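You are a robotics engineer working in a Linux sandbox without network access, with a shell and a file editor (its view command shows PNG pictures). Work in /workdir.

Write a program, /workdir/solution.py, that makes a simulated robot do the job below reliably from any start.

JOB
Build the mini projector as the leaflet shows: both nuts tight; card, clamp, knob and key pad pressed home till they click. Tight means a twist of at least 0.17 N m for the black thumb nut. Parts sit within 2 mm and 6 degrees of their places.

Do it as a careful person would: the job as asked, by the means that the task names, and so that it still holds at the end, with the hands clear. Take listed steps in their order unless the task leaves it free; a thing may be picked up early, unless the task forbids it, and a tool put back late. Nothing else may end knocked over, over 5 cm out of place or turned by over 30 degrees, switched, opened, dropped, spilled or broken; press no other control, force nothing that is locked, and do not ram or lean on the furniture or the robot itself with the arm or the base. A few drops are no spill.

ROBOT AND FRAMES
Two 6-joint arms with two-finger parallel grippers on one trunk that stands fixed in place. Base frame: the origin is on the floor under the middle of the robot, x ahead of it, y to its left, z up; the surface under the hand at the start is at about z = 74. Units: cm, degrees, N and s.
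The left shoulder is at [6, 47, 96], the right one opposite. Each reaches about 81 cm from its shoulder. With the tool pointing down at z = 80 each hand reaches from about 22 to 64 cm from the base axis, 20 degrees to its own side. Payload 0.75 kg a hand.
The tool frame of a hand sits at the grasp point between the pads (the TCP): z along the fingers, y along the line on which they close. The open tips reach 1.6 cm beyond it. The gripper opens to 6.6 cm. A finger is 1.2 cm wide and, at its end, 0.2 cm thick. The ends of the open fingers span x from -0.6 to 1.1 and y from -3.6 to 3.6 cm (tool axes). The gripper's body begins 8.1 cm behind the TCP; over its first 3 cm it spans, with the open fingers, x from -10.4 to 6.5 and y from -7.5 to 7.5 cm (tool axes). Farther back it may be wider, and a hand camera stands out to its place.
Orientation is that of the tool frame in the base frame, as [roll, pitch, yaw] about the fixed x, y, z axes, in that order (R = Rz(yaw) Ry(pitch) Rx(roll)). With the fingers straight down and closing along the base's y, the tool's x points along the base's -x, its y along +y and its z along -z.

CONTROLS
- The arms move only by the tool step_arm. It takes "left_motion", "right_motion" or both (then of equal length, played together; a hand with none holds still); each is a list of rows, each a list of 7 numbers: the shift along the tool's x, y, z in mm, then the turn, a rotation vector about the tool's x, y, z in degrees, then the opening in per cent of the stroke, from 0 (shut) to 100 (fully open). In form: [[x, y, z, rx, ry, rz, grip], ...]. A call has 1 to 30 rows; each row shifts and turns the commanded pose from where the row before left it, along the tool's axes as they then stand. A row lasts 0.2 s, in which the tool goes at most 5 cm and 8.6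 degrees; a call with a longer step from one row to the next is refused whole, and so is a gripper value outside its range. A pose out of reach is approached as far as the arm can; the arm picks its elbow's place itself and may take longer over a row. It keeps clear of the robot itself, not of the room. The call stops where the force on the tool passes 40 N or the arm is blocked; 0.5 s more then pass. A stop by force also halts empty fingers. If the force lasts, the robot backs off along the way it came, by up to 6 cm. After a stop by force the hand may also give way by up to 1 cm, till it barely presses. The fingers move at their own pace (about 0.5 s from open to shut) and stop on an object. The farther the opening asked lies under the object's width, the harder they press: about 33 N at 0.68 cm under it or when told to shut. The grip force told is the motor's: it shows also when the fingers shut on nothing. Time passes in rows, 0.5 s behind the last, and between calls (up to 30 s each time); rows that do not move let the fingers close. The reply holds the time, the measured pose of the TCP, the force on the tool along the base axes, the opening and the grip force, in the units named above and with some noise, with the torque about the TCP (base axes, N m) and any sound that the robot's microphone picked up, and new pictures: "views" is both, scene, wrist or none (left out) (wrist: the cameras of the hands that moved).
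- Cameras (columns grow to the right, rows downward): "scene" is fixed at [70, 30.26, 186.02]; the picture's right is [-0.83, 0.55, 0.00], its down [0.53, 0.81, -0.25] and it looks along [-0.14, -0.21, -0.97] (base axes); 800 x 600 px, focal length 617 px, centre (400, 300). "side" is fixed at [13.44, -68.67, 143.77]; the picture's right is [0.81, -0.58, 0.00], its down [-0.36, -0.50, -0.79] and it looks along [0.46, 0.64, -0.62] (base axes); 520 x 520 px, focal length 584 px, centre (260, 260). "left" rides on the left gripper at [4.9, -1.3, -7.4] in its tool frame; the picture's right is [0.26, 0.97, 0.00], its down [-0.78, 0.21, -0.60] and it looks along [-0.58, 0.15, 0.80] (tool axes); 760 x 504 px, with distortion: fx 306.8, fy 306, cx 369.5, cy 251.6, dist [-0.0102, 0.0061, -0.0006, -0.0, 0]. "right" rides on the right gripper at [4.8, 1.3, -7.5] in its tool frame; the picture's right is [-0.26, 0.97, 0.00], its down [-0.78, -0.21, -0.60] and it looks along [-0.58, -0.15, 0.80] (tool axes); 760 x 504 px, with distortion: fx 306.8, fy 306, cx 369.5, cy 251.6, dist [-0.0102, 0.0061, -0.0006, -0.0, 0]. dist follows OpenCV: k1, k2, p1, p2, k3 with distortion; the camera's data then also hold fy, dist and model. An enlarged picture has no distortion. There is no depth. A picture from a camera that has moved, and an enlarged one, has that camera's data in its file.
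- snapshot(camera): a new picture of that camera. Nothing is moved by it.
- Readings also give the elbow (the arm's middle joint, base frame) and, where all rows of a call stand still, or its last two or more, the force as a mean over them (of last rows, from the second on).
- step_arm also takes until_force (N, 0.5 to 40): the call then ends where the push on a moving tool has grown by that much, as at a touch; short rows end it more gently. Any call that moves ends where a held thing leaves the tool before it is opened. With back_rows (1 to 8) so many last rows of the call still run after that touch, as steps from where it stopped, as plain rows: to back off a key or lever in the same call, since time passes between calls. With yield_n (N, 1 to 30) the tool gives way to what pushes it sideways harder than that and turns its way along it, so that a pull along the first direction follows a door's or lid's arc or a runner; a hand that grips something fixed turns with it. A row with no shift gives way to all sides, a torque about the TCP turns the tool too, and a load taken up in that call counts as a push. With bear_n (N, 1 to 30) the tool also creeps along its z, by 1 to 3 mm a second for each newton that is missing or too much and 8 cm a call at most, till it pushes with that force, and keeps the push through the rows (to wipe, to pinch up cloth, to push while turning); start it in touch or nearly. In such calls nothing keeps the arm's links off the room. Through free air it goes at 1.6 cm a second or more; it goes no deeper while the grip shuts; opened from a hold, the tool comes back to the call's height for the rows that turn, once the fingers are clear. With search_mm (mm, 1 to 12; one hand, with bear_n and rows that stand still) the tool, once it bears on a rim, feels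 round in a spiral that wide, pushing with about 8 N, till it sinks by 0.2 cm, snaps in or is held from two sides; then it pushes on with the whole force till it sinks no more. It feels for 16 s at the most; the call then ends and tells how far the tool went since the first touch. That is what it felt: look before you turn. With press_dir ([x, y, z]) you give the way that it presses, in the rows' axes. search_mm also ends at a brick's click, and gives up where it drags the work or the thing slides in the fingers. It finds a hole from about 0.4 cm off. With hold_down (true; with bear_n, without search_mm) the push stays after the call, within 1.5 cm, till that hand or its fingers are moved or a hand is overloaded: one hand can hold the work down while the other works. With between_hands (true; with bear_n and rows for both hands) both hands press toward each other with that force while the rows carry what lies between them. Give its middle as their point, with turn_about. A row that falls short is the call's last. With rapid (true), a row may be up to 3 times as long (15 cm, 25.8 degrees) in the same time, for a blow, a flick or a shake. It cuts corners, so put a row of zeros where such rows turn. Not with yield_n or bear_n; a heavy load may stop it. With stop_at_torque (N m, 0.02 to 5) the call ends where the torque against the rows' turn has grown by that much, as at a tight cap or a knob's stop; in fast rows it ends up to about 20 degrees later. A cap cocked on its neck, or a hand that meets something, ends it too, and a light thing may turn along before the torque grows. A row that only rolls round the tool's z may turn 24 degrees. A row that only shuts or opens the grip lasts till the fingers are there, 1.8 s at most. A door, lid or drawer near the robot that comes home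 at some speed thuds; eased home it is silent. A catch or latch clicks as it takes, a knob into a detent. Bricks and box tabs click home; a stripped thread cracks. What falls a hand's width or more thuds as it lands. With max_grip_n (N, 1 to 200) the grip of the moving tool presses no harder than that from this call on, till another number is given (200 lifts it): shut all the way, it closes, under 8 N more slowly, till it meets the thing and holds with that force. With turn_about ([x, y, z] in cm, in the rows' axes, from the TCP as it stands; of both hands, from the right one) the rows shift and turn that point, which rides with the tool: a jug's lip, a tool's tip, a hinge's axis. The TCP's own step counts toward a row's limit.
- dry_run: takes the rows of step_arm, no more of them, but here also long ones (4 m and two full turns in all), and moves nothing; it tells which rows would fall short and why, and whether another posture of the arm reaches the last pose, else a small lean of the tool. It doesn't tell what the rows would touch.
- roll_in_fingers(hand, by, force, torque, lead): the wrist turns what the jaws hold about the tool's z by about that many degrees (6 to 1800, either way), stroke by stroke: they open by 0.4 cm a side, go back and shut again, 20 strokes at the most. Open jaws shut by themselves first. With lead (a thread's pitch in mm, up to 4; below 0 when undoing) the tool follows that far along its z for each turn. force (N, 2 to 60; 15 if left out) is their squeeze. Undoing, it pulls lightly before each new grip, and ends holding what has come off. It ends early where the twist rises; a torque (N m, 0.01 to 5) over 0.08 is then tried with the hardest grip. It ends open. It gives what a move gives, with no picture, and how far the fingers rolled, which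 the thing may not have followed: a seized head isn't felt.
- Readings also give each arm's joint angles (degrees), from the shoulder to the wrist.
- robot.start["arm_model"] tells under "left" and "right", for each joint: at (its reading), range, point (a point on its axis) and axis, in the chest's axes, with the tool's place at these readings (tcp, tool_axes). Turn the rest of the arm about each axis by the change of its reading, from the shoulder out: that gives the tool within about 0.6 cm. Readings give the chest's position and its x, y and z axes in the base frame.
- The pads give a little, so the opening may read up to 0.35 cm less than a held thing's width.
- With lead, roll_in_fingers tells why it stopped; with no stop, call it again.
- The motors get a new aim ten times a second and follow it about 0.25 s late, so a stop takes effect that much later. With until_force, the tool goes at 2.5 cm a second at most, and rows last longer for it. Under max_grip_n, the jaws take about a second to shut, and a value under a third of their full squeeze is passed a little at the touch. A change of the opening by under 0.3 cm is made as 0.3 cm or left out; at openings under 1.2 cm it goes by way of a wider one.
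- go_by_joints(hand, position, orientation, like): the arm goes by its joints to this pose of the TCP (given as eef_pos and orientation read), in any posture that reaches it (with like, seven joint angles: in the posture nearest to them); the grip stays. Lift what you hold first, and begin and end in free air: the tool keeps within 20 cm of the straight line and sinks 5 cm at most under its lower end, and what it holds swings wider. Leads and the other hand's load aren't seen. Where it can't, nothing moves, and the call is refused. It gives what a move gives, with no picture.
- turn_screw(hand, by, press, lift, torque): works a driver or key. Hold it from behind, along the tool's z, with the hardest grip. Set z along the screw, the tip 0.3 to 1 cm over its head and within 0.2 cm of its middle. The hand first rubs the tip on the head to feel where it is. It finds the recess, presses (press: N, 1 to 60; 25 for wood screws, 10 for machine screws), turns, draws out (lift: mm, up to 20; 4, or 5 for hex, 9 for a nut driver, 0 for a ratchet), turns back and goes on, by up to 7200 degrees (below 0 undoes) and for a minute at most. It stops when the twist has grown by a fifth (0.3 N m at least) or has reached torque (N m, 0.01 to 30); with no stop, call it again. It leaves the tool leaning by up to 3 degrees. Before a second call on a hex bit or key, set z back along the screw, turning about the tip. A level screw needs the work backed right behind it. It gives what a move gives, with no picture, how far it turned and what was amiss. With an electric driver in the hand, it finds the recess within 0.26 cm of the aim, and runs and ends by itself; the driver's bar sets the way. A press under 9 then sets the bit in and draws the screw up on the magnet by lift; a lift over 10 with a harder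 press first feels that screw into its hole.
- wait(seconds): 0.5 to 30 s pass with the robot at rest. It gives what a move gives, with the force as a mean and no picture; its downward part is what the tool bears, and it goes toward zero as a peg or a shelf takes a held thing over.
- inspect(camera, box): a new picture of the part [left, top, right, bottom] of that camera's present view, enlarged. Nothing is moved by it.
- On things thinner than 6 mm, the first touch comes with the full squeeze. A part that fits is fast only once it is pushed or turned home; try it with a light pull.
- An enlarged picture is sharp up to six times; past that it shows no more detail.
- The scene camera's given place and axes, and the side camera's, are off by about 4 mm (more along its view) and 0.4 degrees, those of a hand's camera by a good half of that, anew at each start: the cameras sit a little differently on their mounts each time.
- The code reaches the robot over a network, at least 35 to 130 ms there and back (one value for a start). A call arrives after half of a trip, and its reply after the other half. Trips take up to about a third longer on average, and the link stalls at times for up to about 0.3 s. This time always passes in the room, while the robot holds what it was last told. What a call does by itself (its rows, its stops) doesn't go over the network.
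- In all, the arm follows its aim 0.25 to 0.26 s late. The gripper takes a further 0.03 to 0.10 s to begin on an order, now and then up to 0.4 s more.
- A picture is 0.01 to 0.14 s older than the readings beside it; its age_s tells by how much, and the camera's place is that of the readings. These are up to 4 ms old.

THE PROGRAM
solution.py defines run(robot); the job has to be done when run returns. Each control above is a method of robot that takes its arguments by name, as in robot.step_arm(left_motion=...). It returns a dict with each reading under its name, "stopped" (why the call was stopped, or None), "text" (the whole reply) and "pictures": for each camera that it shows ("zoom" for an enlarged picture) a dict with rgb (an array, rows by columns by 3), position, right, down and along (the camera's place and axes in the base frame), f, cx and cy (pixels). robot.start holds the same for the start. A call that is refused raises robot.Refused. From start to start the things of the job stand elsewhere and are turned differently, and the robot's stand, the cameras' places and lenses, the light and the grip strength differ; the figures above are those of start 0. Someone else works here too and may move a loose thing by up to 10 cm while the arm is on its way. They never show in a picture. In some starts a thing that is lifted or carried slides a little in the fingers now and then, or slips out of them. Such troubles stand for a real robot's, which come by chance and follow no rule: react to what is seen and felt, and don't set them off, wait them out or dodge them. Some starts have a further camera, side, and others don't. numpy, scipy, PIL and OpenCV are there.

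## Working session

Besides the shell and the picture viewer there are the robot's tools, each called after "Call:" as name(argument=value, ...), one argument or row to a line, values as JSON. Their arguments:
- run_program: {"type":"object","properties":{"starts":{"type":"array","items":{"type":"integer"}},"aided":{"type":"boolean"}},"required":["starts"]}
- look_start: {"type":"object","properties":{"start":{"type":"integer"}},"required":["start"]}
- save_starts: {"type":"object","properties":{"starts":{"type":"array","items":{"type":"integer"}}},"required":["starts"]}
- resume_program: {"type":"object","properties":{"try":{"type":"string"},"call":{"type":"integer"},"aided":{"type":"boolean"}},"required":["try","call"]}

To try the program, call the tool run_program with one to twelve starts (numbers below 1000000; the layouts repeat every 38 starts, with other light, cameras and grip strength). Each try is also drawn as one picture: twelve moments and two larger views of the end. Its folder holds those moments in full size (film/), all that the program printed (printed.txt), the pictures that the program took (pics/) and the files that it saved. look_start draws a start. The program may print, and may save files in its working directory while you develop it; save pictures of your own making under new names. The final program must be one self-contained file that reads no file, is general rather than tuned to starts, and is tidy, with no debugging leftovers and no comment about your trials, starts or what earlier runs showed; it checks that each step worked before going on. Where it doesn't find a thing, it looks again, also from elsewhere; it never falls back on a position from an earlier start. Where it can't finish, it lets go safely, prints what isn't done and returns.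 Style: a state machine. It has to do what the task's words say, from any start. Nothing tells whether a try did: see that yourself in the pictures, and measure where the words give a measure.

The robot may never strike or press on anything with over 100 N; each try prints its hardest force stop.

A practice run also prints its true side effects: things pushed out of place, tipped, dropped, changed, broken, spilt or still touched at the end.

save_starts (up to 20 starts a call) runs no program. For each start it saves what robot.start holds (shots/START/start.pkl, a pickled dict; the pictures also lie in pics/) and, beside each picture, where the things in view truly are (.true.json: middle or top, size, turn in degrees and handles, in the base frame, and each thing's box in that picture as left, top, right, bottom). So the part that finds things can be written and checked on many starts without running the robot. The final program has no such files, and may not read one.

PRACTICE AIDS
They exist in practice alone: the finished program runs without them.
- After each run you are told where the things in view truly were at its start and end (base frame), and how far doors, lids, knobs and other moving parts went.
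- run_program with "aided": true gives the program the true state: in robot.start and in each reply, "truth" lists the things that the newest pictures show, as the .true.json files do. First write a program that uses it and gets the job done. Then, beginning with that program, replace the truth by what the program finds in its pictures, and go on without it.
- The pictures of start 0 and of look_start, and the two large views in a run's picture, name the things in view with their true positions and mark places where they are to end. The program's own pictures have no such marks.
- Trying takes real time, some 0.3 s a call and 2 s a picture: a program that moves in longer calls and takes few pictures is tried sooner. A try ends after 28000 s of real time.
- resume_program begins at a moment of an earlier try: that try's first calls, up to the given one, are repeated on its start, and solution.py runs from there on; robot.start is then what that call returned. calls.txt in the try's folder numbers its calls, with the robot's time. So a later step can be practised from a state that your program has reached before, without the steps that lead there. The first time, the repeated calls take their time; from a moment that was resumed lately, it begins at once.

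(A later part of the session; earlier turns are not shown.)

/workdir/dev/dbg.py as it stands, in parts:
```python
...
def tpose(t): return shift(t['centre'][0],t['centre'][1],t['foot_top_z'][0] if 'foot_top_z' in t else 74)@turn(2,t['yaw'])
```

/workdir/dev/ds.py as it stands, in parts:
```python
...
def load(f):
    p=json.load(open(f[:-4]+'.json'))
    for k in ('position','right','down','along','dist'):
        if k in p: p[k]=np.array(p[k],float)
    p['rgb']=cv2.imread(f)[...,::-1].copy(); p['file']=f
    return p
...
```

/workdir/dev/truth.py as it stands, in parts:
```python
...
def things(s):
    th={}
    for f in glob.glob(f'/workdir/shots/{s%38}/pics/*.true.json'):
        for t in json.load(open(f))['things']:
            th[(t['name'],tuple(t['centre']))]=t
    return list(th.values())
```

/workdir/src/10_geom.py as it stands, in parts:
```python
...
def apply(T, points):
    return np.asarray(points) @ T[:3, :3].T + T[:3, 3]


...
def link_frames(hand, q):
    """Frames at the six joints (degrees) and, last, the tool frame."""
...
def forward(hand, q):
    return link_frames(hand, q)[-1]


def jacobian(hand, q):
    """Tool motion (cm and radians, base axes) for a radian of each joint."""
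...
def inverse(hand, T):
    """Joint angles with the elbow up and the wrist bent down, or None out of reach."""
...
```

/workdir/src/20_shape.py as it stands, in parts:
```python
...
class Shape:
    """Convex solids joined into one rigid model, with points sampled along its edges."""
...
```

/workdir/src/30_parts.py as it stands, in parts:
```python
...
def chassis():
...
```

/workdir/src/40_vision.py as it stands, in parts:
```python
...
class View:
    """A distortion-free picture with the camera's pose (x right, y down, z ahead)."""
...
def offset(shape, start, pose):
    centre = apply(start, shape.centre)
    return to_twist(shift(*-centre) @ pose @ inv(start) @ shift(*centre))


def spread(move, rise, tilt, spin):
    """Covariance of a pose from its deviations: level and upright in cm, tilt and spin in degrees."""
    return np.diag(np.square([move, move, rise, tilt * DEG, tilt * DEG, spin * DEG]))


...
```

```bash
cd /workdir; for f in dev/m_parts.py dev/dbg.py dev/ds.py dev/lib.py dev/truth.py dev/simple.py dev/collect1.py dev/collect2.py dev/camfix.py dev/ba.py; do echo "#### $f"; cat $f; done
```

```text
#### dev/m_parts.py
from ba import *
from camfix import *
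import sys
PINK=(190,115,125); WHITE=(205,205,200)
def ns(p): return type('p',(),p)
def lamp(p):
    g=ns(p); A=(165,168,175)
    S=[box(1,2.5,(0,g.b),A),box((g.x0,g.x1),g.hy,(g.b,4.4),A),box((g.x0,g.x1),g.my,(4.4,4.41),(225,190,50)),box((g.x1,g.x1+0.05),g.ly,(g.lz-g.ly,g.lz+g.ly),(215,215,210)),box((g.x1,g.x1+0.08),g.ly2,(g.lz-g.ly2,g.lz+g.ly2),(225,190,50))]
    S+=[box((g.fx,g.x0),g.ft,(g.b,4.4),A).moved(shift(0,(i-4)*g.fp)) for i in range(9)]+[box((g.fx+0.15,g.x0),g.hy-0.1,(g.b,3.6),(55,57,62),True)]
    return S
def funnel(p):
    g=ns(p)
    return [box(1.3,2.5,(0,g.b),DARK),box((g.x0,g.x1),g.hy,(g.b,4.4),DARK),Solid([(x,s*y,g.cz+u*z) for x,y,z in((g.x0,g.wy,g.wz),(g.nx,g.ny,g.nz)) for s in(1,-1) for u in(1,-1)],(190,195,200)),box((g.x1,g.x1+0.01),g.py,(g.cz-g.pz,g.cz+g.pz),(215,215,215))]
def board(p):
    g=ns(p); K=(45,45,45)
    S=[box(2.4,1.9,(0,g.t),(40,105,55)),box(g.cx,(g.cy0,g.cy1),(g.t,2.0),(190,190,192))]+pocket(shift(g.sx,g.sy),g.hx,g.hy,g.w,(g.t,g.sz),LEAD,(200,195,175))
    S+=[box(x,y,(g.t,g.t+0.08),K) for x,y in(((g.a0,g.a1),(g.a2,g.a3)),((g.b0,g.b1),(g.b2,g.b3)),((g.c0,g.c1),(g.c2,g.c3)))]
    return S
def speaker(p):
    g=ns(p); return [box(1.1,1.5,(0,2.2),DARK),disc(g.r,(2.2,2.21),(195,195,190),sides=24)]
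def lens(p):
    g=ns(p); T=shift(z=1.75)@turn(0,-90)
    return [s.moved(T) for s in [disc(g.r,(g.y0,3.1),(52,52,54),sides=32),disc(g.r2,(g.g0,g.g1),(175,140,50),sides=32),disc(g.r3,(-3.1,g.y0),(52,52,54),sides=32),disc(g.l1,(3.1,3.11),(85,80,150),sides=24),disc(g.l2,(-3.11,-3.1),(85,80,150),sides=24)]]
def clamp(p):
    g=ns(p); Y=(215,180,45)
    return [s.moved(shift(0,2.4,0.6)@turn(0,90)) for s in [box(2.4,0.6,(g.b,4.8),Y),box((g.l,2.4),0.6,(0,g.b),Y),box((-2.4,-g.l),0.6,(0,g.b),Y)]]
def cover(p):
    g=ns(p); W=(215,215,210); K=(50,50,52); h=g.h
    S=[box(9.5,6.2,(0,h),W),box(g.hx,g.hy,(g.hz,6.9),K)]+[box(sorted((s*g.px,s*g.hx)),g.hy,(h,g.hz),K) for s in(1,-1)]
    S+=pocket(shift(g.kx,g.ky),g.khx,g.khy,g.kt,(h,g.kz),LEAD,K)+[disc(g.sr,(h,g.sz),(150,150,148),g.sx,g.sy,14)]+[disc(g.hr,(h,h+0.005),(35,35,35),s*g.ox,s*g.oy,14) for s in(1,-1)]
    return S
def nut(p):
    g=ns(p); return [disc(1.1,(g.z,1.2),DARK,sides=28),disc(g.r0,(0,g.z),DARK,sides=28),disc(g.r,(1.2,1.205),(15,15,17),sides=16)]
def knob(p):
    g=ns(p); return [disc(g.r,(0,g.h),(35,140,135),sides=28)]
def keypad(p):
    g=ns(p); return [box(g.x,g.y,(0,g.h),(120,120,122))]+[disc(g.r,(g.h,g.h+0.06),DARK,i*g.p,0,16) for i in(-1,0,1)]
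def cardstand(p):
    g=ns(p); return [box(g.x,g.y,(0,g.b),PINK)]+pocket(np.eye(4),g.hx,g.hy,g.w,(g.b,g.z),LEAD,PINK)+[box(1.1,0.3,(0.5,3.1),(185,45,45))]
def cradle(p):
    g=ns(p); return [box(g.x,g.y,(0,g.b),PINK)]+saddle(shift(0,g.y0),(g.b,g.z,g.h),PINK)+saddle(shift(0,g.y1),(g.b,g.z,g.h),PINK)
def rack(p):
    g=ns(p); S=[box((g.x0,g.x1),g.y,(0,g.b),PINK)]
    for x,hx,hy,c in ((-10,.35,2.5,(40,70,170)),(-6,.35,2.5,WHITE),(-2,.35,2.8,(50,140,65)),(2,.35,2.5,(220,120,35)),(6,.35,2.5,WHITE),(10,.6,2,None)):
        S+=pocket(shift(x),hx+g.c,hy+g.c,g.w,(g.b,g.z),LEAD,PINK)
        if c: S+=[box(hx,hy,(0.6,5.0),c).moved(shift(x)),box(hx+0.005,hy-g.fy,(1.0,5.0-g.fz),(130,110,120)).moved(shift(x))]
    return S
M=dict(lamp=('finned',lamp,dict(b=0.3,x0=0.5,x1=0.9,hy=2.47,my=1.2,ly=0.9,ly2=0.6,lz=2.4,fx=-0.98,ft=0.09,fp=0.595)),
 funnel=('funnel',funnel,dict(b=0.3,x0=0.8,x1=1.25,hy=2.47,cz=2.35,wy=2.2,wz=1.8,nx=-1.25,ny=0.9,nz=0.8,py=2.15,pz=1.75)),
 board=('board',board,dict(t=0.2,cx=1.0,cy0=-1.5,cy1=0.1,sx=-0.4,sy=1.1,hx=1.13,hy=0.33,w=0.25,sz=0.95,a0=-2.05,a1=-1.35,a2=-0.7,a3=0.1,b0=1.3,b1=2.1,b2=-1.3,b3=-0.5,c0=1.4,c1=2.0,c2=-0.17,c3=0.07)),
 speaker=('speaker',speaker,dict(r=0.95)),lens=('projector lens',lens,dict(r=1.5,y0=-1.8,r2=1.75,g0=0.4,g1=0.8,r3=1.75,l1=1.2,l2=1.25)),
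 clamp=('clamp',clamp,dict(b=4.2,l=1.8)),
 cover=('cover',cover,dict(h=4.7,hx=3.6,hy=0.65,hz=6.1,px=2.6,kx=-3.0,ky=3.9,khx=1.95,khy=0.95,kt=0.25,kz=5.2,sr=0.3,sz=5.6,sx=5.8,sy=-3.4,hr=0.34,ox=8.3,oy=5.0)),
 nut=('nut',nut,dict(z=0.2,r0=0.95,r=0.35)),knob=('other',knob,dict(r=1.2,h=1.4)),keypad=('other',keypad,dict(x=1.8,y=0.85,h=1.5,r=0.38,p=1.15)),
 cardstand=('card',cardstand,dict(x=2.4,y=1.8,b=0.4,hx=1.2,hy=0.4,w=0.4,z=1.4)),cradle=('other',cradle,dict(x=2.5,y=2.9,b=0.4,y0=-1.2,y1=1.3,z=1.0,h=2.3)),
 rack=('orange',rack,dict(x0=-12,x1=12,y=3.9,b=0.5,c=0.1,w=0.4,z=1.9,fy=0.4,fz=0.4)))
ims=[]
for nm in sys.argv[1:]:
    key,b,P=M[nm]; sh=Shape(b(P),0.08); obs=[]; last={}
    for s,cam,v,t in views(key):
        T=tpose(t); T[2,3]=74; cov=spread(.4,.15,.3,1.5); T0=[T]
        if nm=='rack': T0=[T@shift(-2)]
        if nm=='lens' and s==21: continue
        if nm=='clamp': T0=[T,T@turn(2,180)]
        if key=='other':
            T0=[T@turn(2,a) for a in range(0,180 if nm!='knob' else 1,15)]; cov=spread(.5,.15,.3,6)
            c=v.lookup(v.project(np.array([t['centre']],float)+[[0,0,0],[.4,.4,0],[-.4,.4,0],[.4,-.4,0],[-.4,-.4,0]])[None],3)[0].mean(0)
            if (nm=='knob')!=(c[2]>0.45) or (nm=='cradle')!=(c[1]>0.05 and c[2]<-0.1): continue
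        F=max([fit([v],sh,T,cov) for T in T0],key=lambda f:f.merit)
        if F.quality>(0.25 if nm!='keypad' else 0.4): obs.append(dict(view=v,pose=F.pose,start=F.pose,cov=spread(.4,.3,.3,1.5)))
    print(nm); P=ba(b,P,obs,(10,8,6,4,4,3),spacing=0.06); sh=Shape(b(P),0.03)
    for o in obs[:2]+obs[3:4]: ims.append(cropv(overlay(o['view'],sh,o['pose']),o['view'],apply(o['pose'],sh.centre),sh.radius*0.9,300))
sheet(ims,6)
#### dev/dbg.py
from lib import *
from ds import *
import pickle,time
np.set_printoptions(precision=3,suppress=True,linewidth=200)
def gam(im,g=0.65): return (255*(im/255.)**g).astype(np.uint8)
def ortho(v,T,xr,yr,z,res=0.015,grid=1.0):
    xs=np.arange(xr[0],xr[1],res); ys=np.arange(yr[1],yr[0],-res)
    G=np.stack(list(np.meshgrid(xs,ys))+[np.full((len(ys),len(xs)),z)],-1)
    im=gam(cv2.remap(v.rgb,v.project(apply(T,G)).astype(np.float32),None,cv2.INTER_CUBIC))
    for x in np.arange(np.ceil(xr[0]),xr[1],grid):
        for y in np.arange(np.ceil(yr[0]),yr[1],grid):
            cv2.circle(im,(int(round((x-xr[0])/res)),int(round((yr[1]-y)/res))),1,(255,0,0) if x and y else (255,255,0),-1)
        cv2.putText(im,'%g'%x,(int((x-xr[0])/res)-6,12),0,0.4,(255,255,0))
    for y in np.arange(np.ceil(yr[0]),yr[1],grid): cv2.putText(im,'%g'%y,(2,int((yr[1]-y)/res)+4),0,0.4,(255,255,0))
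    return im
def render(v,items,step=2):
    uv=np.stack(np.meshgrid(np.arange(0,v.size[0],step),np.arange(0,v.size[1],step)),-1).astype(float)
    return cast(v,items,uv.reshape(-1,2))[3].reshape(uv.shape[:2]+(3,)).clip(0,255).astype(np.uint8)
def overlay(v,shape,pose,others=(),im=None,col=(255,0,0),limit=3000):
    im=gam(v.rgb) if im is None else im
    o=Outline(v,shape,pose,list(others),limit)
    for u in o.uv: cv2.circle(im,(int(round(u[0])),int(round(u[1]))),0,col,-1) if limit>1000 else cv2.circle(im,(int(round(u[0])),int(round(u[1]))),1,col,-1)
    return im
def cropv(im,v,P,r,n=330):
    u,w=v.project(P); s=v.f*r/np.linalg.norm(P-v.pose[:3,3])
    return cv2.warpAffine(im,np.array([[2*s/n,0,u-s],[0,2*s/n,w-s]]),(n,n),flags=cv2.WARP_INVERSE_MAP|cv2.INTER_LINEAR)
def tpose(t): return shift(t['centre'][0],t['centre'][1],t['foot_top_z'][0] if 'foot_top_z' in t else 74)@turn(2,t['yaw'])
#### dev/ds.py
import numpy as np, cv2, json, glob, re
from truth import things
def load(f):
    p=json.load(open(f[:-4]+'.json'))
    for k in ('position','right','down','along','dist'):
        if k in p: p[k]=np.array(p[k],float)
    p['rgb']=cv2.imread(f)[...,::-1].copy(); p['file']=f
    return p
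def proj(p,X):
    d=np.asarray(X,float)-p['position']; z=d@p['along']
    return np.stack([p['cx']+p['f']*(d@p['right'])/z,p['cy']+p['f']*(d@p['down'])/z],-1)
def zooms(name,pat='/workdir/data/*/zooms.json'):
    for zf in sorted(glob.glob(pat)):
        d=zf[:-11]; s=int(re.search(r'start(\d+)',d).group(1))
        z=json.load(open(zf)); fs=sorted(glob.glob(d+'/pics/*zoom.png'))
        th=things(s)
        for (cam,P),f in zip(z,fs):
            t=[t for t in th if t['centre']==P]
            if (t and name in t[0]['name']) or (not t and name=='other'):
                yield s,cam,f,(t[0] if t else dict(centre=P,yaw=0))
def crop(p,P,r,n=400,gam=0.6):
    u,v=proj(p,P); s=p['f']*r/np.linalg.norm(P-p['position'])
    M=np.array([[2*s/n,0,u-s],[0,2*s/n,v-s]])
    im=cv2.warpAffine(p['rgb'],M,(n,n),flags=cv2.WARP_INVERSE_MAP|cv2.INTER_CUBIC)
    return (255*(im/255.)**gam).astype(np.uint8)
def sheet(ims,cols,f='/tmp/a.png'):
    h=max(i.shape[0] for i in ims); w=max(i.shape[1] for i in ims)
    o=np.zeros((-(-len(ims)//cols)*h,cols*w,3),np.uint8)
    for k,i in enumerate(ims): o[k//cols*h:k//cols*h+i.shape[0],k%cols*w:k%cols*w+i.shape[1]]=i
    cv2.imwrite(f,o[...,::-1])
#### dev/lib.py
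import glob as _g
for _f in sorted(_g.glob('/workdir/src/[0-9]*.py')):
    exec(compile(open(_f).read(),_f,'exec'),globals())
#### dev/truth.py
import pickle,json,glob
def things(s):
    th={}
    for f in glob.glob(f'/workdir/shots/{s%38}/pics/*.true.json'):
        for t in json.load(open(f))['things']:
            th[(t['name'],tuple(t['centre']))]=t
    return list(th.values())
#### dev/simple.py
from lib import *
import pickle
class SArm:
    def __init__(s,robot,hand,log):
        s.r=robot; s.h=hand; s.grip=100; s.log=log; s.cmd=None; s.take(robot.start,'start')
    def take(s,r,tag):
        s.last=r; T=np.eye(4); T[:3,3]=r[s.h+'_eef_pos']; T[:3,:3]=Rotation.from_euler('xyz',r[s.h+'_orientation'],degrees=True).as_matrix(); s.read=T
        s.log.append(dict(tag=tag,hand=s.h,cmd=None if s.cmd is None else s.cmd.copy(),read=T,r={k:v for k,v in r.items() if k!='pictures'}))
        if r['stopped']: print('STOPPED',tag,r['stopped'])
        return r
    def jump(s,T):
        q=inverse(s.h,T)
        r=s.r.go_by_joints(hand=s.h,position=T[:3,3].tolist(),orientation=Rotation.from_matrix(T[:3,:3]).as_euler('xyz',degrees=True).tolist(),like=np.insert(q,2,0).tolist())
        s.cmd=T.copy(); return s.take(r,'jump')
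    def rows(s,Ts,tag='',**k):
        for i in range(0,len(Ts),30):
            rows=[]
            for T in Ts[i:i+30]:
                v=to_twist(inv(s.cmd)@T); rows.append(list(v[:3]*10)+list(v[3:]/DEG)+[s.grip]); s.cmd=T
            r=s.take(s.r.step_arm(**{s.h+'_motion':np.array(rows).tolist()},**k),tag)
        return r
    def line(s,T,step=3.,tag='line',hold=0,**k):
        d,a=gap(s.cmd,T); n=max(1,int(np.ceil(max(d/step,a/7))))
        return s.rows([blend(s.cmd,T,(i+1)/n) for i in range(n)]+[T]*hold,tag,**k)
    def jline(s,T,tag='jline',hold=0):
        q0,q1=inverse(s.h,s.cmd),inverse(s.h,T)
        for n in range(1,200):
            Ts=[forward(s.h,q0+(q1-q0)*i/n) for i in range(n+1)]
            g=np.array([gap(a,b) for a,b in zip(Ts,Ts[1:])]).max(0)
            if g[0]<4 and g[1]<8.3: break
        return s.rows(Ts[1:]+[Ts[-1]]*hold,tag)
    def pic(s,box,cam=None,tag=''):
        p=s.r.inspect(camera=cam or s.h,box=[int(b) for b in box])['pictures']['zoom']
        s.log.append(dict(tag='pic',what=tag,hand=s.h,cam=cam or s.h,p={k:v for k,v in p.items() if k!='rgb'}))
        return p
def campose(p):
    T=np.eye(4); T[:3,0]=p['right']; T[:3,1]=p['down']; T[:3,2]=p['along']; T[:3,3]=p['position']
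    u,_,v=np.linalg.svd(T[:3,:3]); T[:3,:3]=u@v
    return T
def okq(h,T,m=8):
    q=inverse(h,T)
    return q is not None and (q>JOINT_LOW+m).all() and (q<JOINT_HIGH-m).all() and q[4]>20 and q[2]>28
#### dev/collect1.py
import numpy as np, cv2, json
def proj(p,X):
    d=np.asarray(X,float)-p['position']; z=d@p['along']
    return np.stack([p['cx']+p['f']*(d@p['right'])/z,p['cy']+p['f']*(d@p['down'])/z],-1)
def run(robot):
    robot.go_by_joints(hand='left',position=[8,76,108],orientation=[180,0,-95])
    robot.go_by_joints(hand='right',position=[8,-76,108],orientation=[180,0,95])
    p=robot.snapshot(camera='scene')['pictures']['scene']
    ps=robot.snapshot(camera='side')['pictures']['side']
    xs=np.arange(16,76,0.15); ys=np.arange(-50,66,0.15)
    G=np.stack(list(np.meshgrid(xs,ys,indexing='ij'))+[np.full((len(xs),len(ys)),75.)],-1)
    uv=proj(p,G).astype(np.float32)
    im=cv2.GaussianBlur(cv2.remap(p['rgb'],uv[...,0],uv[...,1],cv2.INTER_LINEAR).astype(np.float32),(0,0),1)+4
    L=np.log(im); c=np.stack([L[...,2]-L[...,0],L[...,2]-L[...,1]],-1)
    m=np.median(c[c[...,0]>0.3],axis=0)
    fg=(np.linalg.norm((c-m)*[1,1.5],axis=-1)>0.33).astype(np.uint8)
    fg=cv2.morphologyEx(fg,cv2.MORPH_CLOSE,np.ones((3,3),np.uint8))
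    n,lab,st,cen=cv2.connectedComponentsWithStats(fg)
    pts=[t['centre'] for t in robot.start['truth'] if 'grooved' not in t['name'] and 'mirror' not in t['name']]
    for i in range(1,n):
        a=st[i,4]*0.0225
        P=[16+cen[i,1]*0.15,-50+cen[i,0]*0.15,75]
        if 2<a<50 and min(np.hypot(P[0]-q[0],P[1]-q[1]) for q in pts)>2.5: pts.append(P)
    out=[]
    for P in pts:
        for name,c in (('scene',p),('side',ps)):
            h,w=c['rgb'].shape[:2]
            u,v=proj(c,P)
            if not(0<u<w and 0<v<h): continue
            z=6
            if P[2]>77.2: z=min(6,h/(c['f']*25/np.linalg.norm(np.array(P)-c['position'])))
            u=np.clip(u,w/2/z,w-w/2/z); v=np.clip(v,h/2/z,h-h/2/z)
            r=robot.inspect(camera=name,box=[int(u-w/2/z),int(v-h/2/z),int(u+w/2/z),int(v+h/2/z)])
            out.append([name,P])
    json.dump(out,open('zooms.json','w'))
#### dev/collect2.py
import sys; sys.path.insert(0,'/workdir/dev')
from simple import *
def run(robot):
    log=[]; rng=np.random.default_rng(1)
    ch=[t for t in robot.start['truth'] if 'chassis' in t['name']][0]
    C=shift(ch['centre'][0],ch['centre'][1],74)@turn(2,ch['yaw'])
    A={h:SArm(robot,h,log) for h in HANDS}
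    mount={h:inv(A[h].read)@campose(robot.start['pictures'][h]) for h in HANDS}
    park={h:tool_down(20,-MIRROR[h]*68,108,-MIRROR[h]*50) for h in HANDS}
    for h in HANDS: A[h].jump(park[h])
    sc=robot.start['pictures']['scene']; S=campose(sc)
    corners=apply(C,[[x,y,z] for x in(-10.5,10.5) for y in (-7.2,7.2) for z in (0,3)])
    X=apply(inv(S),corners); uv=X[:,:2]/X[:,2:]*sc['f']+[400,300]
    A['left'].pic(np.r_[uv.min(0),uv.max(0)],'scene')
    for h in HANDS:
        a=A[h]; n=0
        near=np.hypot(*(C[:2,3]-SHOULDER[h][:2]))<58
        for it in range(20000):
            close=near and n<16
            tgt=apply(C,[rng.uniform(-6,6),rng.uniform(-3,3),1]) if close else C[:3,3]
            rad=np.degrees(np.arctan2(*(tgt[:2]-SHOULDER[h][:2])[::-1]))
            R=turn(2,rad+rng.uniform(-150,150))@turn(1,180-rng.uniform(-15,15))@turn(0,rng.uniform(-10,10))
            if close:
                Rc=R@mount[h]; d=Rc[:3,:3]@unit([0,-0.5,1]); T=R.copy(); T[:3,3]=tgt-d*rng.uniform(19,23)-Rc[:3,3]
                if T[2,3]<85.5: continue
            else:
                T=R.copy(); T[:3,3]=[rng.uniform(25,48),-MIRROR[h]*rng.uniform(-5,50),rng.uniform(86,100)]
                X=apply(inv(T@mount[h]),corners); uv=X[:,:2]/X[:,2:]*306+[370,252]
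                if X[:,2].min()<5 or uv[:,0].min()<0 or uv[:,0].max()>760 or uv[:,1].min()<-10 or (uv[:,1]-0.2*(uv[:,0]-370)).max()>215: continue
            if not okq(h,T) or not okq(h,raised(T,max(8,93-T[2,3])),2) or T[0,3]>48 or T[0,3]<24: continue
            a.line(raised(a.cmd,max(0,93-a.cmd[2,3]))); a.jline(raised(T,max(0,93-T[2,3]))); a.line(T,hold=2)
            X=apply(inv(a.read@mount[h]),corners); uv=X[:,:2]/X[:,2:]*306+[370,252]
            b=np.clip(np.r_[uv.min(0)-20,uv.max(0)+20],0,[760,504,760,504])
            a.pic(b,tag='whole')
            if close: a.pic([280,40,460,160],tag='detail')
            n+=1
            if n>=(36 if near else 20): break
        a.line(raised(a.cmd,8)); a.jline(park[h])
    pickle.dump(log,open('log.pkl','wb'))
#### dev/camfix.py
from dbg import *
CH=Shape(chassis())
FIX={}
for s,cam,f,t in zooms('chassis'):
    v=View(load(f)); F=fit([v],CH,tpose(t),spread(0.9,0.8,0.5,0.8)); F=fit([v],CH,F.pose,spread(0.2,0.5,0.5,0.5))
    d=offset(CH,tpose(t),F.pose); FIX[s,cam]=shift(*(-d[:3]))
    if __name__=='__main__': print(s,cam,round(F.quality,2),d*[1,1,1,57,57,57])
def views(name,cams=('scene','side')):
    for s,cam,f,t in zooms(name):
        if cam in cams and (s,cam) in FIX:
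            p=load(f); yield s,cam,View(p,FIX[s,cam]@camera_pose(p)),t
#### dev/ba.py
from dbg import *
def ba(build,P,obs,reaches=(8,6,4,4,3),sig=0.3,fixed=(),limit=900,spacing=0.12,verbose=True):
    """obs: list of dict(view,pose,start,cov,others)"""
    keys=[k for k in P if k not in fixed]; P0=dict(P); P=dict(P)
    for reach in reaches:
        sh=Shape(build(P),spacing)
        dV=np.stack([(np.vstack([s.points for s in build({**P,k:P[k]+1e-4})])-sh.vertices)/1e-4 for k in keys],-1)
        D=[]
        for o in obs:
            e=Outline(o['view'],sh,o['pose'],o.get('others',[]),limit)
            if len(e.uv)<8: continue
            pl,su=edge_matches(e,reach)
            rows=np.einsum('ni,nia->na',e.normal,e.motion)
            L=sh.links[e.index]; a=sh.along[e.index][:,:,None]
            dS=dV[L[:,0]]*(1-a)+dV[L[:,1]]*a
            Jp=np.einsum('nc,nck->nk',rows[:,:3]@o['pose'][:3,:3],dS)
            D.append([o,e,pl,su,rows,Jp,np.zeros(6),offset(sh,o['start'],o['pose']),np.linalg.inv(o['cov'])])
        dp=np.zeros(len(keys)); cur=np.array([P[k]-P0[k] for k in keys])
        for width in np.geomspace(max(reach/2.5,1),max(reach/8,0.6),8):
            H=np.eye(len(keys))/sig**2; g=-(cur+dp)/sig**2; back=[]
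            for d in D:
                o,e,pl,su,rows,Jp,dl,dr,pr=d
                s=np.maximum(width,0.6+0.006*e.scale)
                err=pl-(rows@dl+Jp@dp)[:,None]; odds=su*np.exp(-0.5*(err/s[:,None])**2); tot=odds.sum(1)
                w=e.weight*tot/(tot+0.15)/s**2*0.3; pull=(odds*err).sum(1)/(tot+1e-9)
                A=np.linalg.inv((rows.T*w)@rows+pr); B=(rows.T*w)@Jp; b=rows.T@(w*pull)-pr@(dr+dl)
                H+=(Jp.T*w)@Jp-B.T@A@B; g+=Jp.T@(w*pull)-B.T@A@b; back.append((A,B,b)); o['q']=(e.weight*odds.max(1)).sum()/e.weight.sum()
            st=np.linalg.solve(H,g); dp+=st
            for d,(A,B,b) in zip(D,back): d[6]=d[6]+A@(b-B@st)
        for k,x in zip(keys,dp): P[k]+=x
        for d in D: d[0]['pose']=nudged(sh,d[0]['pose'],d[6])
    sd=np.sqrt(np.diag(np.linalg.inv(H)))
    if verbose:
        print('q',np.array([d[0]['q'] for d in D]).round(2))
        print(', '.join('%s=%.3f%s'%(k,P[k],'?' if s>0.02 else '') for k,s in zip(keys,sd)))
    return P
```

View /workdir/start0/pics/000_scene.png

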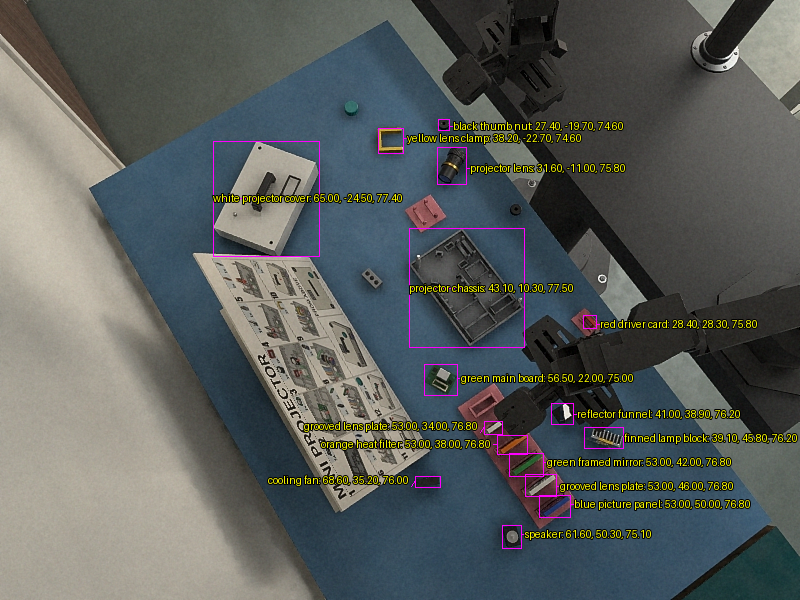

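```bash
cd /workdir/dev; export OMP_NUM_THREADS=1 OPENBLAS_NUM_THREADS=1; ls ../runs | head -30; ls ../runs/003_start1/pics 2>/dev/null | head; cat > /tmp/t.py <<'E'
import sys; sys.path.insert(0,'/workdir/dev')
from truth import *
import numpy as np
names=['chassis','board','speaker','card','funnel','finned','orange','blue','fan','projector lens','clamp','cover','nut']
print('   '+' '.join('%-7s'%n[:7] for n in names))
for s in range(38):
    th=things(s); o=[]
    for n in names:
        t=[t for t in th if n in t['name']]
        if not t: o.append('   -   '); continue
        c=t[0]['centre']; l=np.hypot(c[0]-6,c[1]-47); r=np.hypot(c[0]-6,c[1]+47)
        o.append('%2d/%-3d '%(l,r) if l<100 else '--/%-3d '%r)
    c=[t for t in th if 'chassis' in t['name']][0]
    print('%2d '%s+' '.join(o),c['centre'][:2],c['yaw'])
E
python /tmp/t.py
```

```text
003_start1
004_start1
007_start1
007_start22
007_start23
008_start0
008_start12
008_start21
008_start22
008_start3
008_start9
   chassis board   speaker card    funnel  finned  orange  blue    fan     project clamp   cover   nut    
 0 52/68   56/85   55/112  29/78   35/92   33/98   47/97   47/107  63/103  63/44   76/40   92/63   70/34   [43.1, 10.3] -88.0
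 1 38/70   61/70   45/87   26/91   28/108  53/108  35/97   35/108  49/77   48/50   33/65   73/55   40/57   [31.9, 19.1] -86.0
 2 56/65   26/97   35/85   36/77   45/60   63/112  45/91   44/102  51/56   64/81   71/66   94/52   56/51   [44.9, 6.0] -93.0
 3 48/68   30/81   36/68   24/79   51/83   25/89   41/94   41/105  49/104  58/75   42/59   79/48   66/63   [40.0, 13.0] -90.0
 4 60/66   60/92   45/72   32/78   34/87   50/76   43/89   40/99   25/94   66/40   72/56   88/48   83/62   [48.7, 4.2] -162.0
 5 52/69   56/85   34/103  28/74   47/110  38/82   44/90   42/101  72/62   46/58   80/61   91/51   69/69   [44.6, 11.3] 85.0
 6 65/65   48/60   38/102  37/73   30/85   47/89   61/93   58/103  42/81   72/76   60/53   93/59   81/63   [51.4, 0.2] -89.0
 7 58/76   72/86   34/104  43/85   33/93   43/69   55/95   56/106  41/111  80/49   73/72   98/60   66/69   [53.7, 12.5] -1.0
 8 60/64   46/55   30/98   38/63   51/108  25/100  49/86   41/94   30/91   81/62   82/35   88/50   89/25   [47.0, 2.7] -54.0
 9 51/75   40/90   35/73   29/86   60/91   40/82   47/97   47/107  68/71   54/50   65/39   83/59   81/38   [47.2, 16.1] -1.0
10 46/67   21/96   26/89   26/75   14/94   46/103  39/88   37/99   32/81   71/40   43/54   83/51   76/26   [37.2, 12.6] 173.0
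11 55/74   46/63   39/76   29/79   22/95   28/90   42/99   41/109  61/95   52/53   70/43   90/60   70/66   [49.8, 12.9] 1.0
12 65/65   53/100  42/69   41/63   50/69   29/83   56/83   48/91   49/63   79/39   91/30   95/57   77/60   [51.2, -0.2] 171.0
13 67/63   71/82   30/93   45/79   50/65   36/86   61/92   56/100  59/71   83/73   56/55   90/59   86/48   [51.7, -2.3] -176.0
14 58/60   43/78   25/78   33/70   37/96   42/86   52/84   49/95   69/70   72/63   44/57   95/46   78/50   [42.5, 1.0] 96.0
15 58/63   55/102  30/87   39/70   66/70   63/97   48/87   46/97   23/93   73/57   69/39   90/47   46/60   [45.0, 3.0] -90.0
16 67/50   81/66   51/52   42/70   26/83   62/73   47/79   41/89   34/77   61/63   53/58   93/55   93/44   [41.2, -10.3] 178.0
17 68/58   42/83   76/72   52/64   57/51   41/76   55/80   49/90   41/94   78/33   64/44   98/63   78/49   [48.6, -6.7] -177.0
18 61/68   41/74   65/106  45/83   43/94   68/92   53/92   50/102  43/67   71/82   55/57   --/65   99/48   [51.2, 4.7] -98.0
19 48/66   33/81   38/106  30/73   45/109  56/78   44/90   42/101  23/84   65/68   45/56   88/46   70/59   [38.7, 10.9] -94.0
20 50/64   60/77   41/78   34/68   51/99   24/86   43/93   42/104  26/96   77/32   63/68   83/48   63/39   [38.3, 8.5] -88.0
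21 40/65   50/77   49/106  28/76   43/98   32/105  33/85   30/96   22/96   62/43   62/36   74/53   93/46   [29.5, 13.7] -4.0
22 56/55   61/68   57/90   42/58   33/88   24/83   49/86   45/96   73/66   72/59   80/33   90/47   71/30   [36.8, -0.9] -102.0
23 46/57   56/64   41/103  22/80   26/102  51/82   37/85   33/96   51/94   74/27   61/37   84/43   74/34   [27.5, 6.3] -63.0
24 67/73   45/92   44/110  35/81   37/100  30/89   57/92   58/104  48/60   64/47   55/57   82/62   78/36   [58.3, 4.6] -172.0
25 50/66   63/107  57/78   35/77   44/117  31/92   51/99   46/107  56/85   73/78   61/73   94/67   66/83   [40.0, 10.2] -72.0
26 58/61   18/84   51/78   39/69   54/49   48/93   39/89   37/99   21/102  36/62   46/56   79/47   72/37   [43.8, 2.0] 94.0
27 41/61   62/55   25/78   28/83   52/85   56/69   39/86   36/96   29/103  68/40   47/69   84/38   71/63   [26.1, 10.9] -106.0
28 58/56   24/81   44/72   37/65   49/53   55/76   43/90   39/100  55/88   67/71   56/43   87/56   79/29   [39.8, -1.2] -96.0
29 66/61   46/55   55/54   40/69   38/84   36/77   53/79   50/91   36/95   96/28   68/31   89/44   84/30   [49.5, -3.9] -156.0
30 60/59   59/92   63/102  40/67   53/53   56/76   50/87   44/96   68/77   72/66   65/71   85/54   79/38   [43.4, -0.3] -92.0
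31 44/68   53/112  53/80   28/77   58/105  24/94   43/93   41/103  21/84   68/65   86/32   89/61   77/45   [36.0, 14.3] 175.0
32 51/73   38/91   44/116  33/80   24/93   33/103  46/98   46/108  62/87   38/70   73/42   90/64   62/74   [46.0, 14.6] -91.0
33 47/76   55/106  40/113  37/87   56/87   30/96   47/103  48/114  62/81   83/40   31/77   87/59   61/45   [44.6, 18.8] -90.0
34 59/67   43/64   29/79   34/70   51/97   51/105  42/83   41/95   25/91   70/55   53/52   90/41   96/30   [48.6, 5.5] 24.0
35 61/63   46/53   33/75   37/63   31/84   68/89   49/81   44/92   42/67   54/46   54/52   92/48   63/48   [47.2, 1.9] -178.0
36 64/63   42/76   63/88   39/67   66/84   51/51   49/87   47/97   30/83   80/54   89/61   --/59   85/35   [49.5, -1.1] -111.0
37 42/62   54/74   20/87   26/76   62/64   21/101  41/90   36/99   45/75   59/42   72/31   78/52   53/66   [28.7, 11.0] 84.0
```

```bash
cd /workdir/dev; export OMP_NUM_THREADS=1 OPENBLAS_NUM_THREADS=1; cat > cal1.py <<'E'
from dbg import *
CH=Shape(chassis())
out={}
for s in (1,22,23):
    d=f'/workdir/data/cal_start{s}'; log=pickle.load(open(d+'/log.pkl','rb')); fs=sorted(glob.glob(d+'/pics/*zoom.png'))
    t=[t for t in things(s) if 'chassis' in t['name']][0]; C=tpose(t); C[2,3]=74
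    k=0; last={}; res=[]
    for e in log:
        if e['tag']!='pic':
            last[e['hand']]=e; continue
        f=fs[k]; k+=1
        if e['what']!='whole': continue
        v=View(load(f)); h=e['hand']; L=last[h]
        dist=np.linalg.norm(v.pose[:3,3]-C[:3,3])
        # prior: hand turned about the wrist
        piv=apply(L['read'],[0,0,-12]); lev=apply(C,CH.centre)-piv
        A=np.eye(6); A[:3,3:]=-np.array([[0,-lev[2],lev[1]],[lev[2],0,-lev[0]],[-lev[1],lev[0],0]])
        cov=A@spread(.6,.7,2,2)@A.T
        F=fit([v],CH,C,cov,count=5)
        if F.cov is None: continue
        F=fit([v],CH,F.pose,cov*0.05)
        cam=C@inv(F.pose)@v.pose
        res.append(dict(hand=h,q=np.delete(L['r'][h+'_joint angles'],2),read=L['read'],cmd=L['cmd'],given=v.pose,cam=cam,F=(F.quality,F.count),cov=F.cov,seen=F.pose,dist=dist,C=C,file=f))
    out[s]=res
    print(s,len(res),np.round([r['F'][0] for r in res],2))
pickle.dump(out,open('/workdir/data/cal.pkl','wb'))
E
time python cal1.py
```

```text
1 56 [0.62 0.53 0.57 0.55 0.52 0.56 0.42 0.55 0.56 0.66 0.54 0.61 0.58 0.57 0.55 0.52 0.57 0.6  0.61 0.61 0.59 0.57 0.55 0.55 0.59 0.61 0.63 0.65 0.56 0.57 0.65 0.61 0.6  0.56 0.59 0.6  0.2  0.33 0.38
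 0.36 0.27 0.45 0.04 0.05 0.39 0.47 0.44 0.55 0.09 0.05 0.04 0.33 0.4  0.28 0.45 0.3 ]
22 72 [0.58 0.58 0.56 0.58 0.64 0.52 0.58 0.59 0.55 0.56 0.58 0.55 0.63 0.55 0.49 0.55 0.59 0.63 0.61 0.6  0.63 0.53 0.63 0.6  0.64 0.6  0.6  0.6  0.51 0.61 0.61 0.58 0.58 0.62 0.56 0.59 0.58 0.43 0.46
 0.46 0.53 0.52 0.54 0.59 0.56 0.51 0.58 0.58 0.53 0.54 0.55 0.53 0.35 0.44 0.55 0.05 0.43 0.29 0.24 0.47 0.38 0.27 0.34 0.21 0.54 0.23 0.36 0.14 0.34 0.35 0.38 0.25]
23 72 [0.52 0.54 0.45 0.55 0.49 0.55 0.53 0.52 0.59 0.47 0.47 0.55 0.51 0.51 0.39 0.46 0.58 0.51 0.54 0.55 0.58 0.53 0.58 0.6  0.55 0.6  0.6  0.58 0.62 0.54 0.58 0.49 0.57 0.55 0.57 0.63 0.54 0.5  0.48
 0.47 0.43 0.49 0.47 0.41 0.38 0.46 0.51 0.47 0.41 0.49 0.41 0.57 0.54 0.5  0.31 0.5  0.48 0.51 0.5  0.5  0.51 0.55 0.37 0.52 0.3  0.32 0.31 0.35 0.22 0.27 0.27 0.37]
real	0m26.295s
user	0m25.093s
sys	0m2.340s
```

```bash
cd /workdir/dev; export OMP_NUM_THREADS=1 OPENBLAS_NUM_THREADS=1; cat > cal2.py <<'E'
from dbg import *
D=pickle.load(open('/workdir/data/cal.pkl','rb'))
CH=Shape(chassis())
def grav(h,q):
    fr=link_frames(h,q); s=MIRROR[h]
    axes=np.array([F[:3,k]*sg for F,k,sg in zip(fr,(2,1,1,0,1,0),(s,1,1,s,1,s))])
    ms=[(1,1.3,apply(fr[1],[2,0,15])),(2,1.1,apply(fr[2],[15,0,0])),(4,0.4,apply(fr[4],[2,0,0])),(5,0.7,apply(fr[6],[-1.5,0,-12]))]
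    return np.array([sum(axes[j]@np.cross(p-fr[j][:3,3],[0,0,-9.81*m])/100 for l,m,p in ms if l>=j) for j in range(6)])
def skew(l): return np.array([[0,-l[2],l[1]],[l[2],0,-l[0]],[-l[1],l[0],0]])
def data(s,h):
    for r in D[s]:
        if r['hand']!=h or r['F'][0]<0.4: continue
        c=apply(r['seen'],CH.centre)
        # seen = E^-1 C ; express correction E (true = E*read) as twist about c
        d=offset(CH,r['seen'],r['C'])
        J=jacobian(h,r['q']); tcp=forward(h,r['q'])[:3,3]
        A=np.eye(6); A[:3,3:]=-skew(c-tcp)
        B=np.eye(6); B[:3,3:]=-skew(c-r['given'][:3,3]); Rc=np.kron(np.eye(2),r['read'][:3,:3])
        qc=inverse(h,r['cmd'])
        yield r,d,A@J*DEG,B@Rc,grav(h,r['q']),qc-r['q']
if __name__=='__main__':
  for feats in (['off'],['off','grav'],['off','lag'],['off','grav','lag'],['off','grav','lag','scale']):
    print(feats)
    for s in D:
      for h in HANDS:
        rows=[];y=[];W=[]
        for r,d,J,B,g,lag in data(s,h):
            blocks=[J,B*[1,1,1,DEG,DEG,DEG],np.eye(6)*[1,1,1,DEG,DEG,DEG]]; sig=[2]*6+[.25]*3+[.3]*3+[.1,.1,.05,.05,.05,.5]
            if 'grav' in feats: blocks.append(J*g); sig+=[1e-3,.5,.5,1,1,1]
            if 'lag' in feats: blocks.append(J*lag); sig+=[1]*6
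            if 'scale' in feats: blocks.append(J*(r['q']-[0,20,70,0,80,0])/50); sig+=[.5]*6
            L=np.linalg.cholesky(np.linalg.inv(r['cov']+spread(.03,.03,.1,.1))).T
            rows.append(np.hstack(blocks)); y.append(d); W.append(L)
        if len(y)<10: continue
        A=np.vstack([w@a for w,a in zip(W,rows)]); b=np.concatenate([w@a for w,a in zip(W,y)])
        x=np.linalg.solve(A.T@A+np.diag(1/np.square(sig)),A.T@b)
        res=np.array([d-a@x for a,d in zip(rows,y)])*[1,1,1,57,57,57]
        print(s,h,len(y),'rms',res.std(0).round(2),'off',x[:6].round(1),'cam',x[6:12].round(2),x[18:].round(2))
E
python cal2.py
```

```text
['off']
1 left 36 rms [0.02 0.03 0.03 0.12 0.13 0.04] off [-0.5  0.   0.5  0.6  0.3 -0.6] cam [-0.18  0.16  0.57  0.09  0.14 -0.02] []
22 left 36 rms [0.02 0.03 0.04 0.14 0.14 0.05] off [ 0.4  0.2  0.2 -1.1  0.1 -0.1] cam [-0.17  0.02  0.1   0.09 -0.16 -0.  ] []
22 right 21 rms [0.02 0.02 0.03 0.06 0.18 0.05] off [-1.1 -0.   0.3  2.3  0.9  0.8] cam [-0.46 -0.31  0.42  0.05  0.06  0.04] []
23 left 35 rms [0.02 0.03 0.03 0.14 0.18 0.06] off [ 1.   0.5 -0.4 -1.8 -0.9  1.4] cam [-0.01 -0.22  0.02 -0.06  0.2  -0.01] []
23 right 25 rms [0.01 0.03 0.03 0.11 0.12 0.07] off [-0.4 -0.1  0.3  1.   0.   1.3] cam [ 0.29  0.12 -0.12  0.07 -0.04  0.03] []
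['off', 'grav']
1 left 36 rms [0.02 0.02 0.02 0.11 0.13 0.04] off [-0.5 -0.2  0.4  0.5  0.2 -0.6] cam [-0.18  0.15  0.6   0.09  0.1  -0.02] [0.   0.01 0.05 0.13 0.26 0.  ]
22 left 36 rms [0.02 0.03 0.04 0.14 0.14 0.04] off [ 0.4  0.2 -0.  -1.1  0.2 -0.1] cam [-0.18  0.02  0.19  0.08 -0.2   0.  ] [ 0.   -0.    0.03  0.39  0.32  0.39]
22 right 21 rms [0.02 0.02 0.03 0.07 0.18 0.04] off [-1.1  0.4 -0.4  2.2  1.   0.8] cam [-0.45 -0.32  0.46  0.01  0.02  0.04] [ 0.   -0.02  0.08  0.15  0.3  -0.  ]
23 left 35 rms [0.02 0.02 0.02 0.14 0.19 0.05] off [ 0.9  0.5 -0.7 -1.7 -0.9  1.4] cam [-0.01 -0.22  0.18 -0.06  0.11  0.  ] [ 0.   -0.    0.08  0.49  0.67 -0.07]
23 right 25 rms [0.02 0.03 0.03 0.11 0.12 0.05] off [-0.4  0.   0.2  1.   0.2  1.3] cam [ 0.3   0.11 -0.03  0.05 -0.1   0.02] [ 0.   -0.01 -0.03  0.37  0.32 -0.09]
['off', 'lag']
1 left 36 rms [0.02 0.03 0.02 0.11 0.13 0.04] off [-0.5  0.   0.6  0.6  0.2 -0.6] cam [-0.18  0.15  0.56  0.08  0.13 -0.02] [-0.01 -0.02 -0.04  0.   -0.03  0.01]
22 left 36 rms [0.02 0.03 0.03 0.14 0.14 0.05] off [ 0.4  0.2  0.2 -1.2  0.1 -0.1] cam [-0.17  0.02  0.11  0.09 -0.16  0.  ] [-0.01  0.   -0.   -0.09 -0.02  0.02]
22 right 21 rms [0.02 0.02 0.03 0.06 0.18 0.04] off [-1.1 -0.   0.2  2.2  0.9  0.8] cam [-0.45 -0.32  0.47  0.03  0.06  0.04] [ 0.01  0.   -0.04 -0.01 -0.23  0.07]
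23 left 35 rms [0.02 0.03 0.03 0.14 0.18 0.06] off [ 0.9  0.5 -0.4 -1.8 -0.9  1.4] cam [-0.01 -0.22  0.03 -0.07  0.19 -0.01] [ 0.01 -0.01 -0.02 -0.03 -0.02  0.04]
23 right 25 rms [0.01 0.03 0.03 0.11 0.12 0.06] off [-0.4 -0.1  0.3  1.  -0.   1.3] cam [ 0.3   0.12 -0.12  0.07 -0.05  0.03] [-0.   -0.01 -0.01 -0.03 -0.01  0.08]
['off', 'grav', 'lag']
1 left 36 rms [0.02 0.02 0.02 0.11 0.13 0.04] off [-0.5 -0.1  0.5  0.5  0.2 -0.6] cam [-0.18  0.15  0.6   0.09  0.1  -0.02] [ 0.    0.01  0.04  0.12  0.29  0.05 -0.   -0.   -0.02 -0.01 -0.    0.01]
22 left 36 rms [0.02 0.03 0.04 0.14 0.14 0.04] off [ 0.4  0.2 -0.1 -1.1  0.2 -0.1] cam [-0.18  0.02  0.19  0.08 -0.19  0.01] [ 0.   -0.    0.05  0.3   0.29  0.43 -0.01  0.01  0.   -0.09 -0.01  0.02]
22 right 21 rms [0.01 0.01 0.03 0.07 0.18 0.04] off [-1.1  0.4 -0.4  2.2  0.9  0.8] cam [-0.46 -0.32  0.46  0.02  0.03  0.04] [ 0.   -0.03  0.1   0.27  0.08 -0.05  0.01  0.02  0.01  0.12 -0.1   0.05]
23 left 35 rms [0.02 0.02 0.02 0.14 0.18 0.05] off [ 0.9  0.5 -0.7 -1.7 -0.9  1.4] cam [-0.01 -0.22  0.19 -0.05  0.12  0.  ] [ 0.   -0.    0.07  0.45  0.73 -0.1   0.03 -0.    0.   -0.02  0.03  0.03]
23 right 25 rms [0.02 0.03 0.03 0.11 0.12 0.05] off [-0.4  0.1  0.3  1.   0.1  1.3] cam [ 0.3   0.11 -0.04  0.04 -0.1   0.02] [ 0.   -0.01 -0.04  0.35  0.31 -0.09  0.   -0.01 -0.02  0.01 -0.04  0.05]
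['off', 'grav', 'lag', 'scale']
1 left 36 rms [0.02 0.02 0.02 0.12 0.13 0.04] off [-0.4  0.3  0.6  0.5  0.1 -0.6] cam [-0.18  0.14  0.54  0.08  0.1  -0.01] [ 0.   -0.03  0.03  0.22  0.26 -0.1   0.    0.01 -0.01 -0.    0.01  0.02 -0.07  0.11 -0.13  0.11 -0.06 -0.  ]
22 left 36 rms [0.01 0.02 0.03 0.14 0.14 0.04] off [ 0.5  0.6  0.2 -1.1  0.1 -0.2] cam [-0.18  0.01  0.15  0.07 -0.18  0.01] [ 0.   -0.03 -0.    0.21  0.31  0.42 -0.02  0.01  0.   -0.07  0.01  0.03 -0.1  -0.02 -0.15 -0.05 -0.08 -0.  ]
22 right 21 rms [0.01 0.01 0.02 0.07 0.17 0.03] off [-1.   0.2 -0.1  2.2  0.9  0.8] cam [-0.45 -0.32  0.48  0.02  0.04  0.05] [ 0.   -0.01  0.05  0.16  0.06  0.01  0.01  0.02 -0.    0.15 -0.1   0.05 -0.06 -0.17 -0.1  -0.22 -0.1  -0.01]
23 left 35 rms [0.02 0.02 0.02 0.14 0.18 0.05] off [ 0.9  0.6 -0.1 -1.7 -0.9  1.4] cam [ 0.   -0.22  0.19 -0.04  0.12  0.01] [ 0.   -0.03 -0.01  0.24  0.9   0.13  0.04 -0.01 -0.01  0.    0.02  0.03  0.06  0.19 -0.05 -0.2   0.12  0.01]
23 right 25 rms [0.01 0.02 0.03 0.11 0.12 0.05] off [-0.4 -0.   0.6  1.   0.1  1.3] cam [ 0.3   0.11 -0.05  0.03 -0.11  0.03] [ 0.    0.   -0.1   0.37  0.48 -0.04  0.   -0.01 -0.01  0.01 -0.02  0.05 -0.05 -0.13 -0.06 -0.02  0.02 -0.  ]
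```

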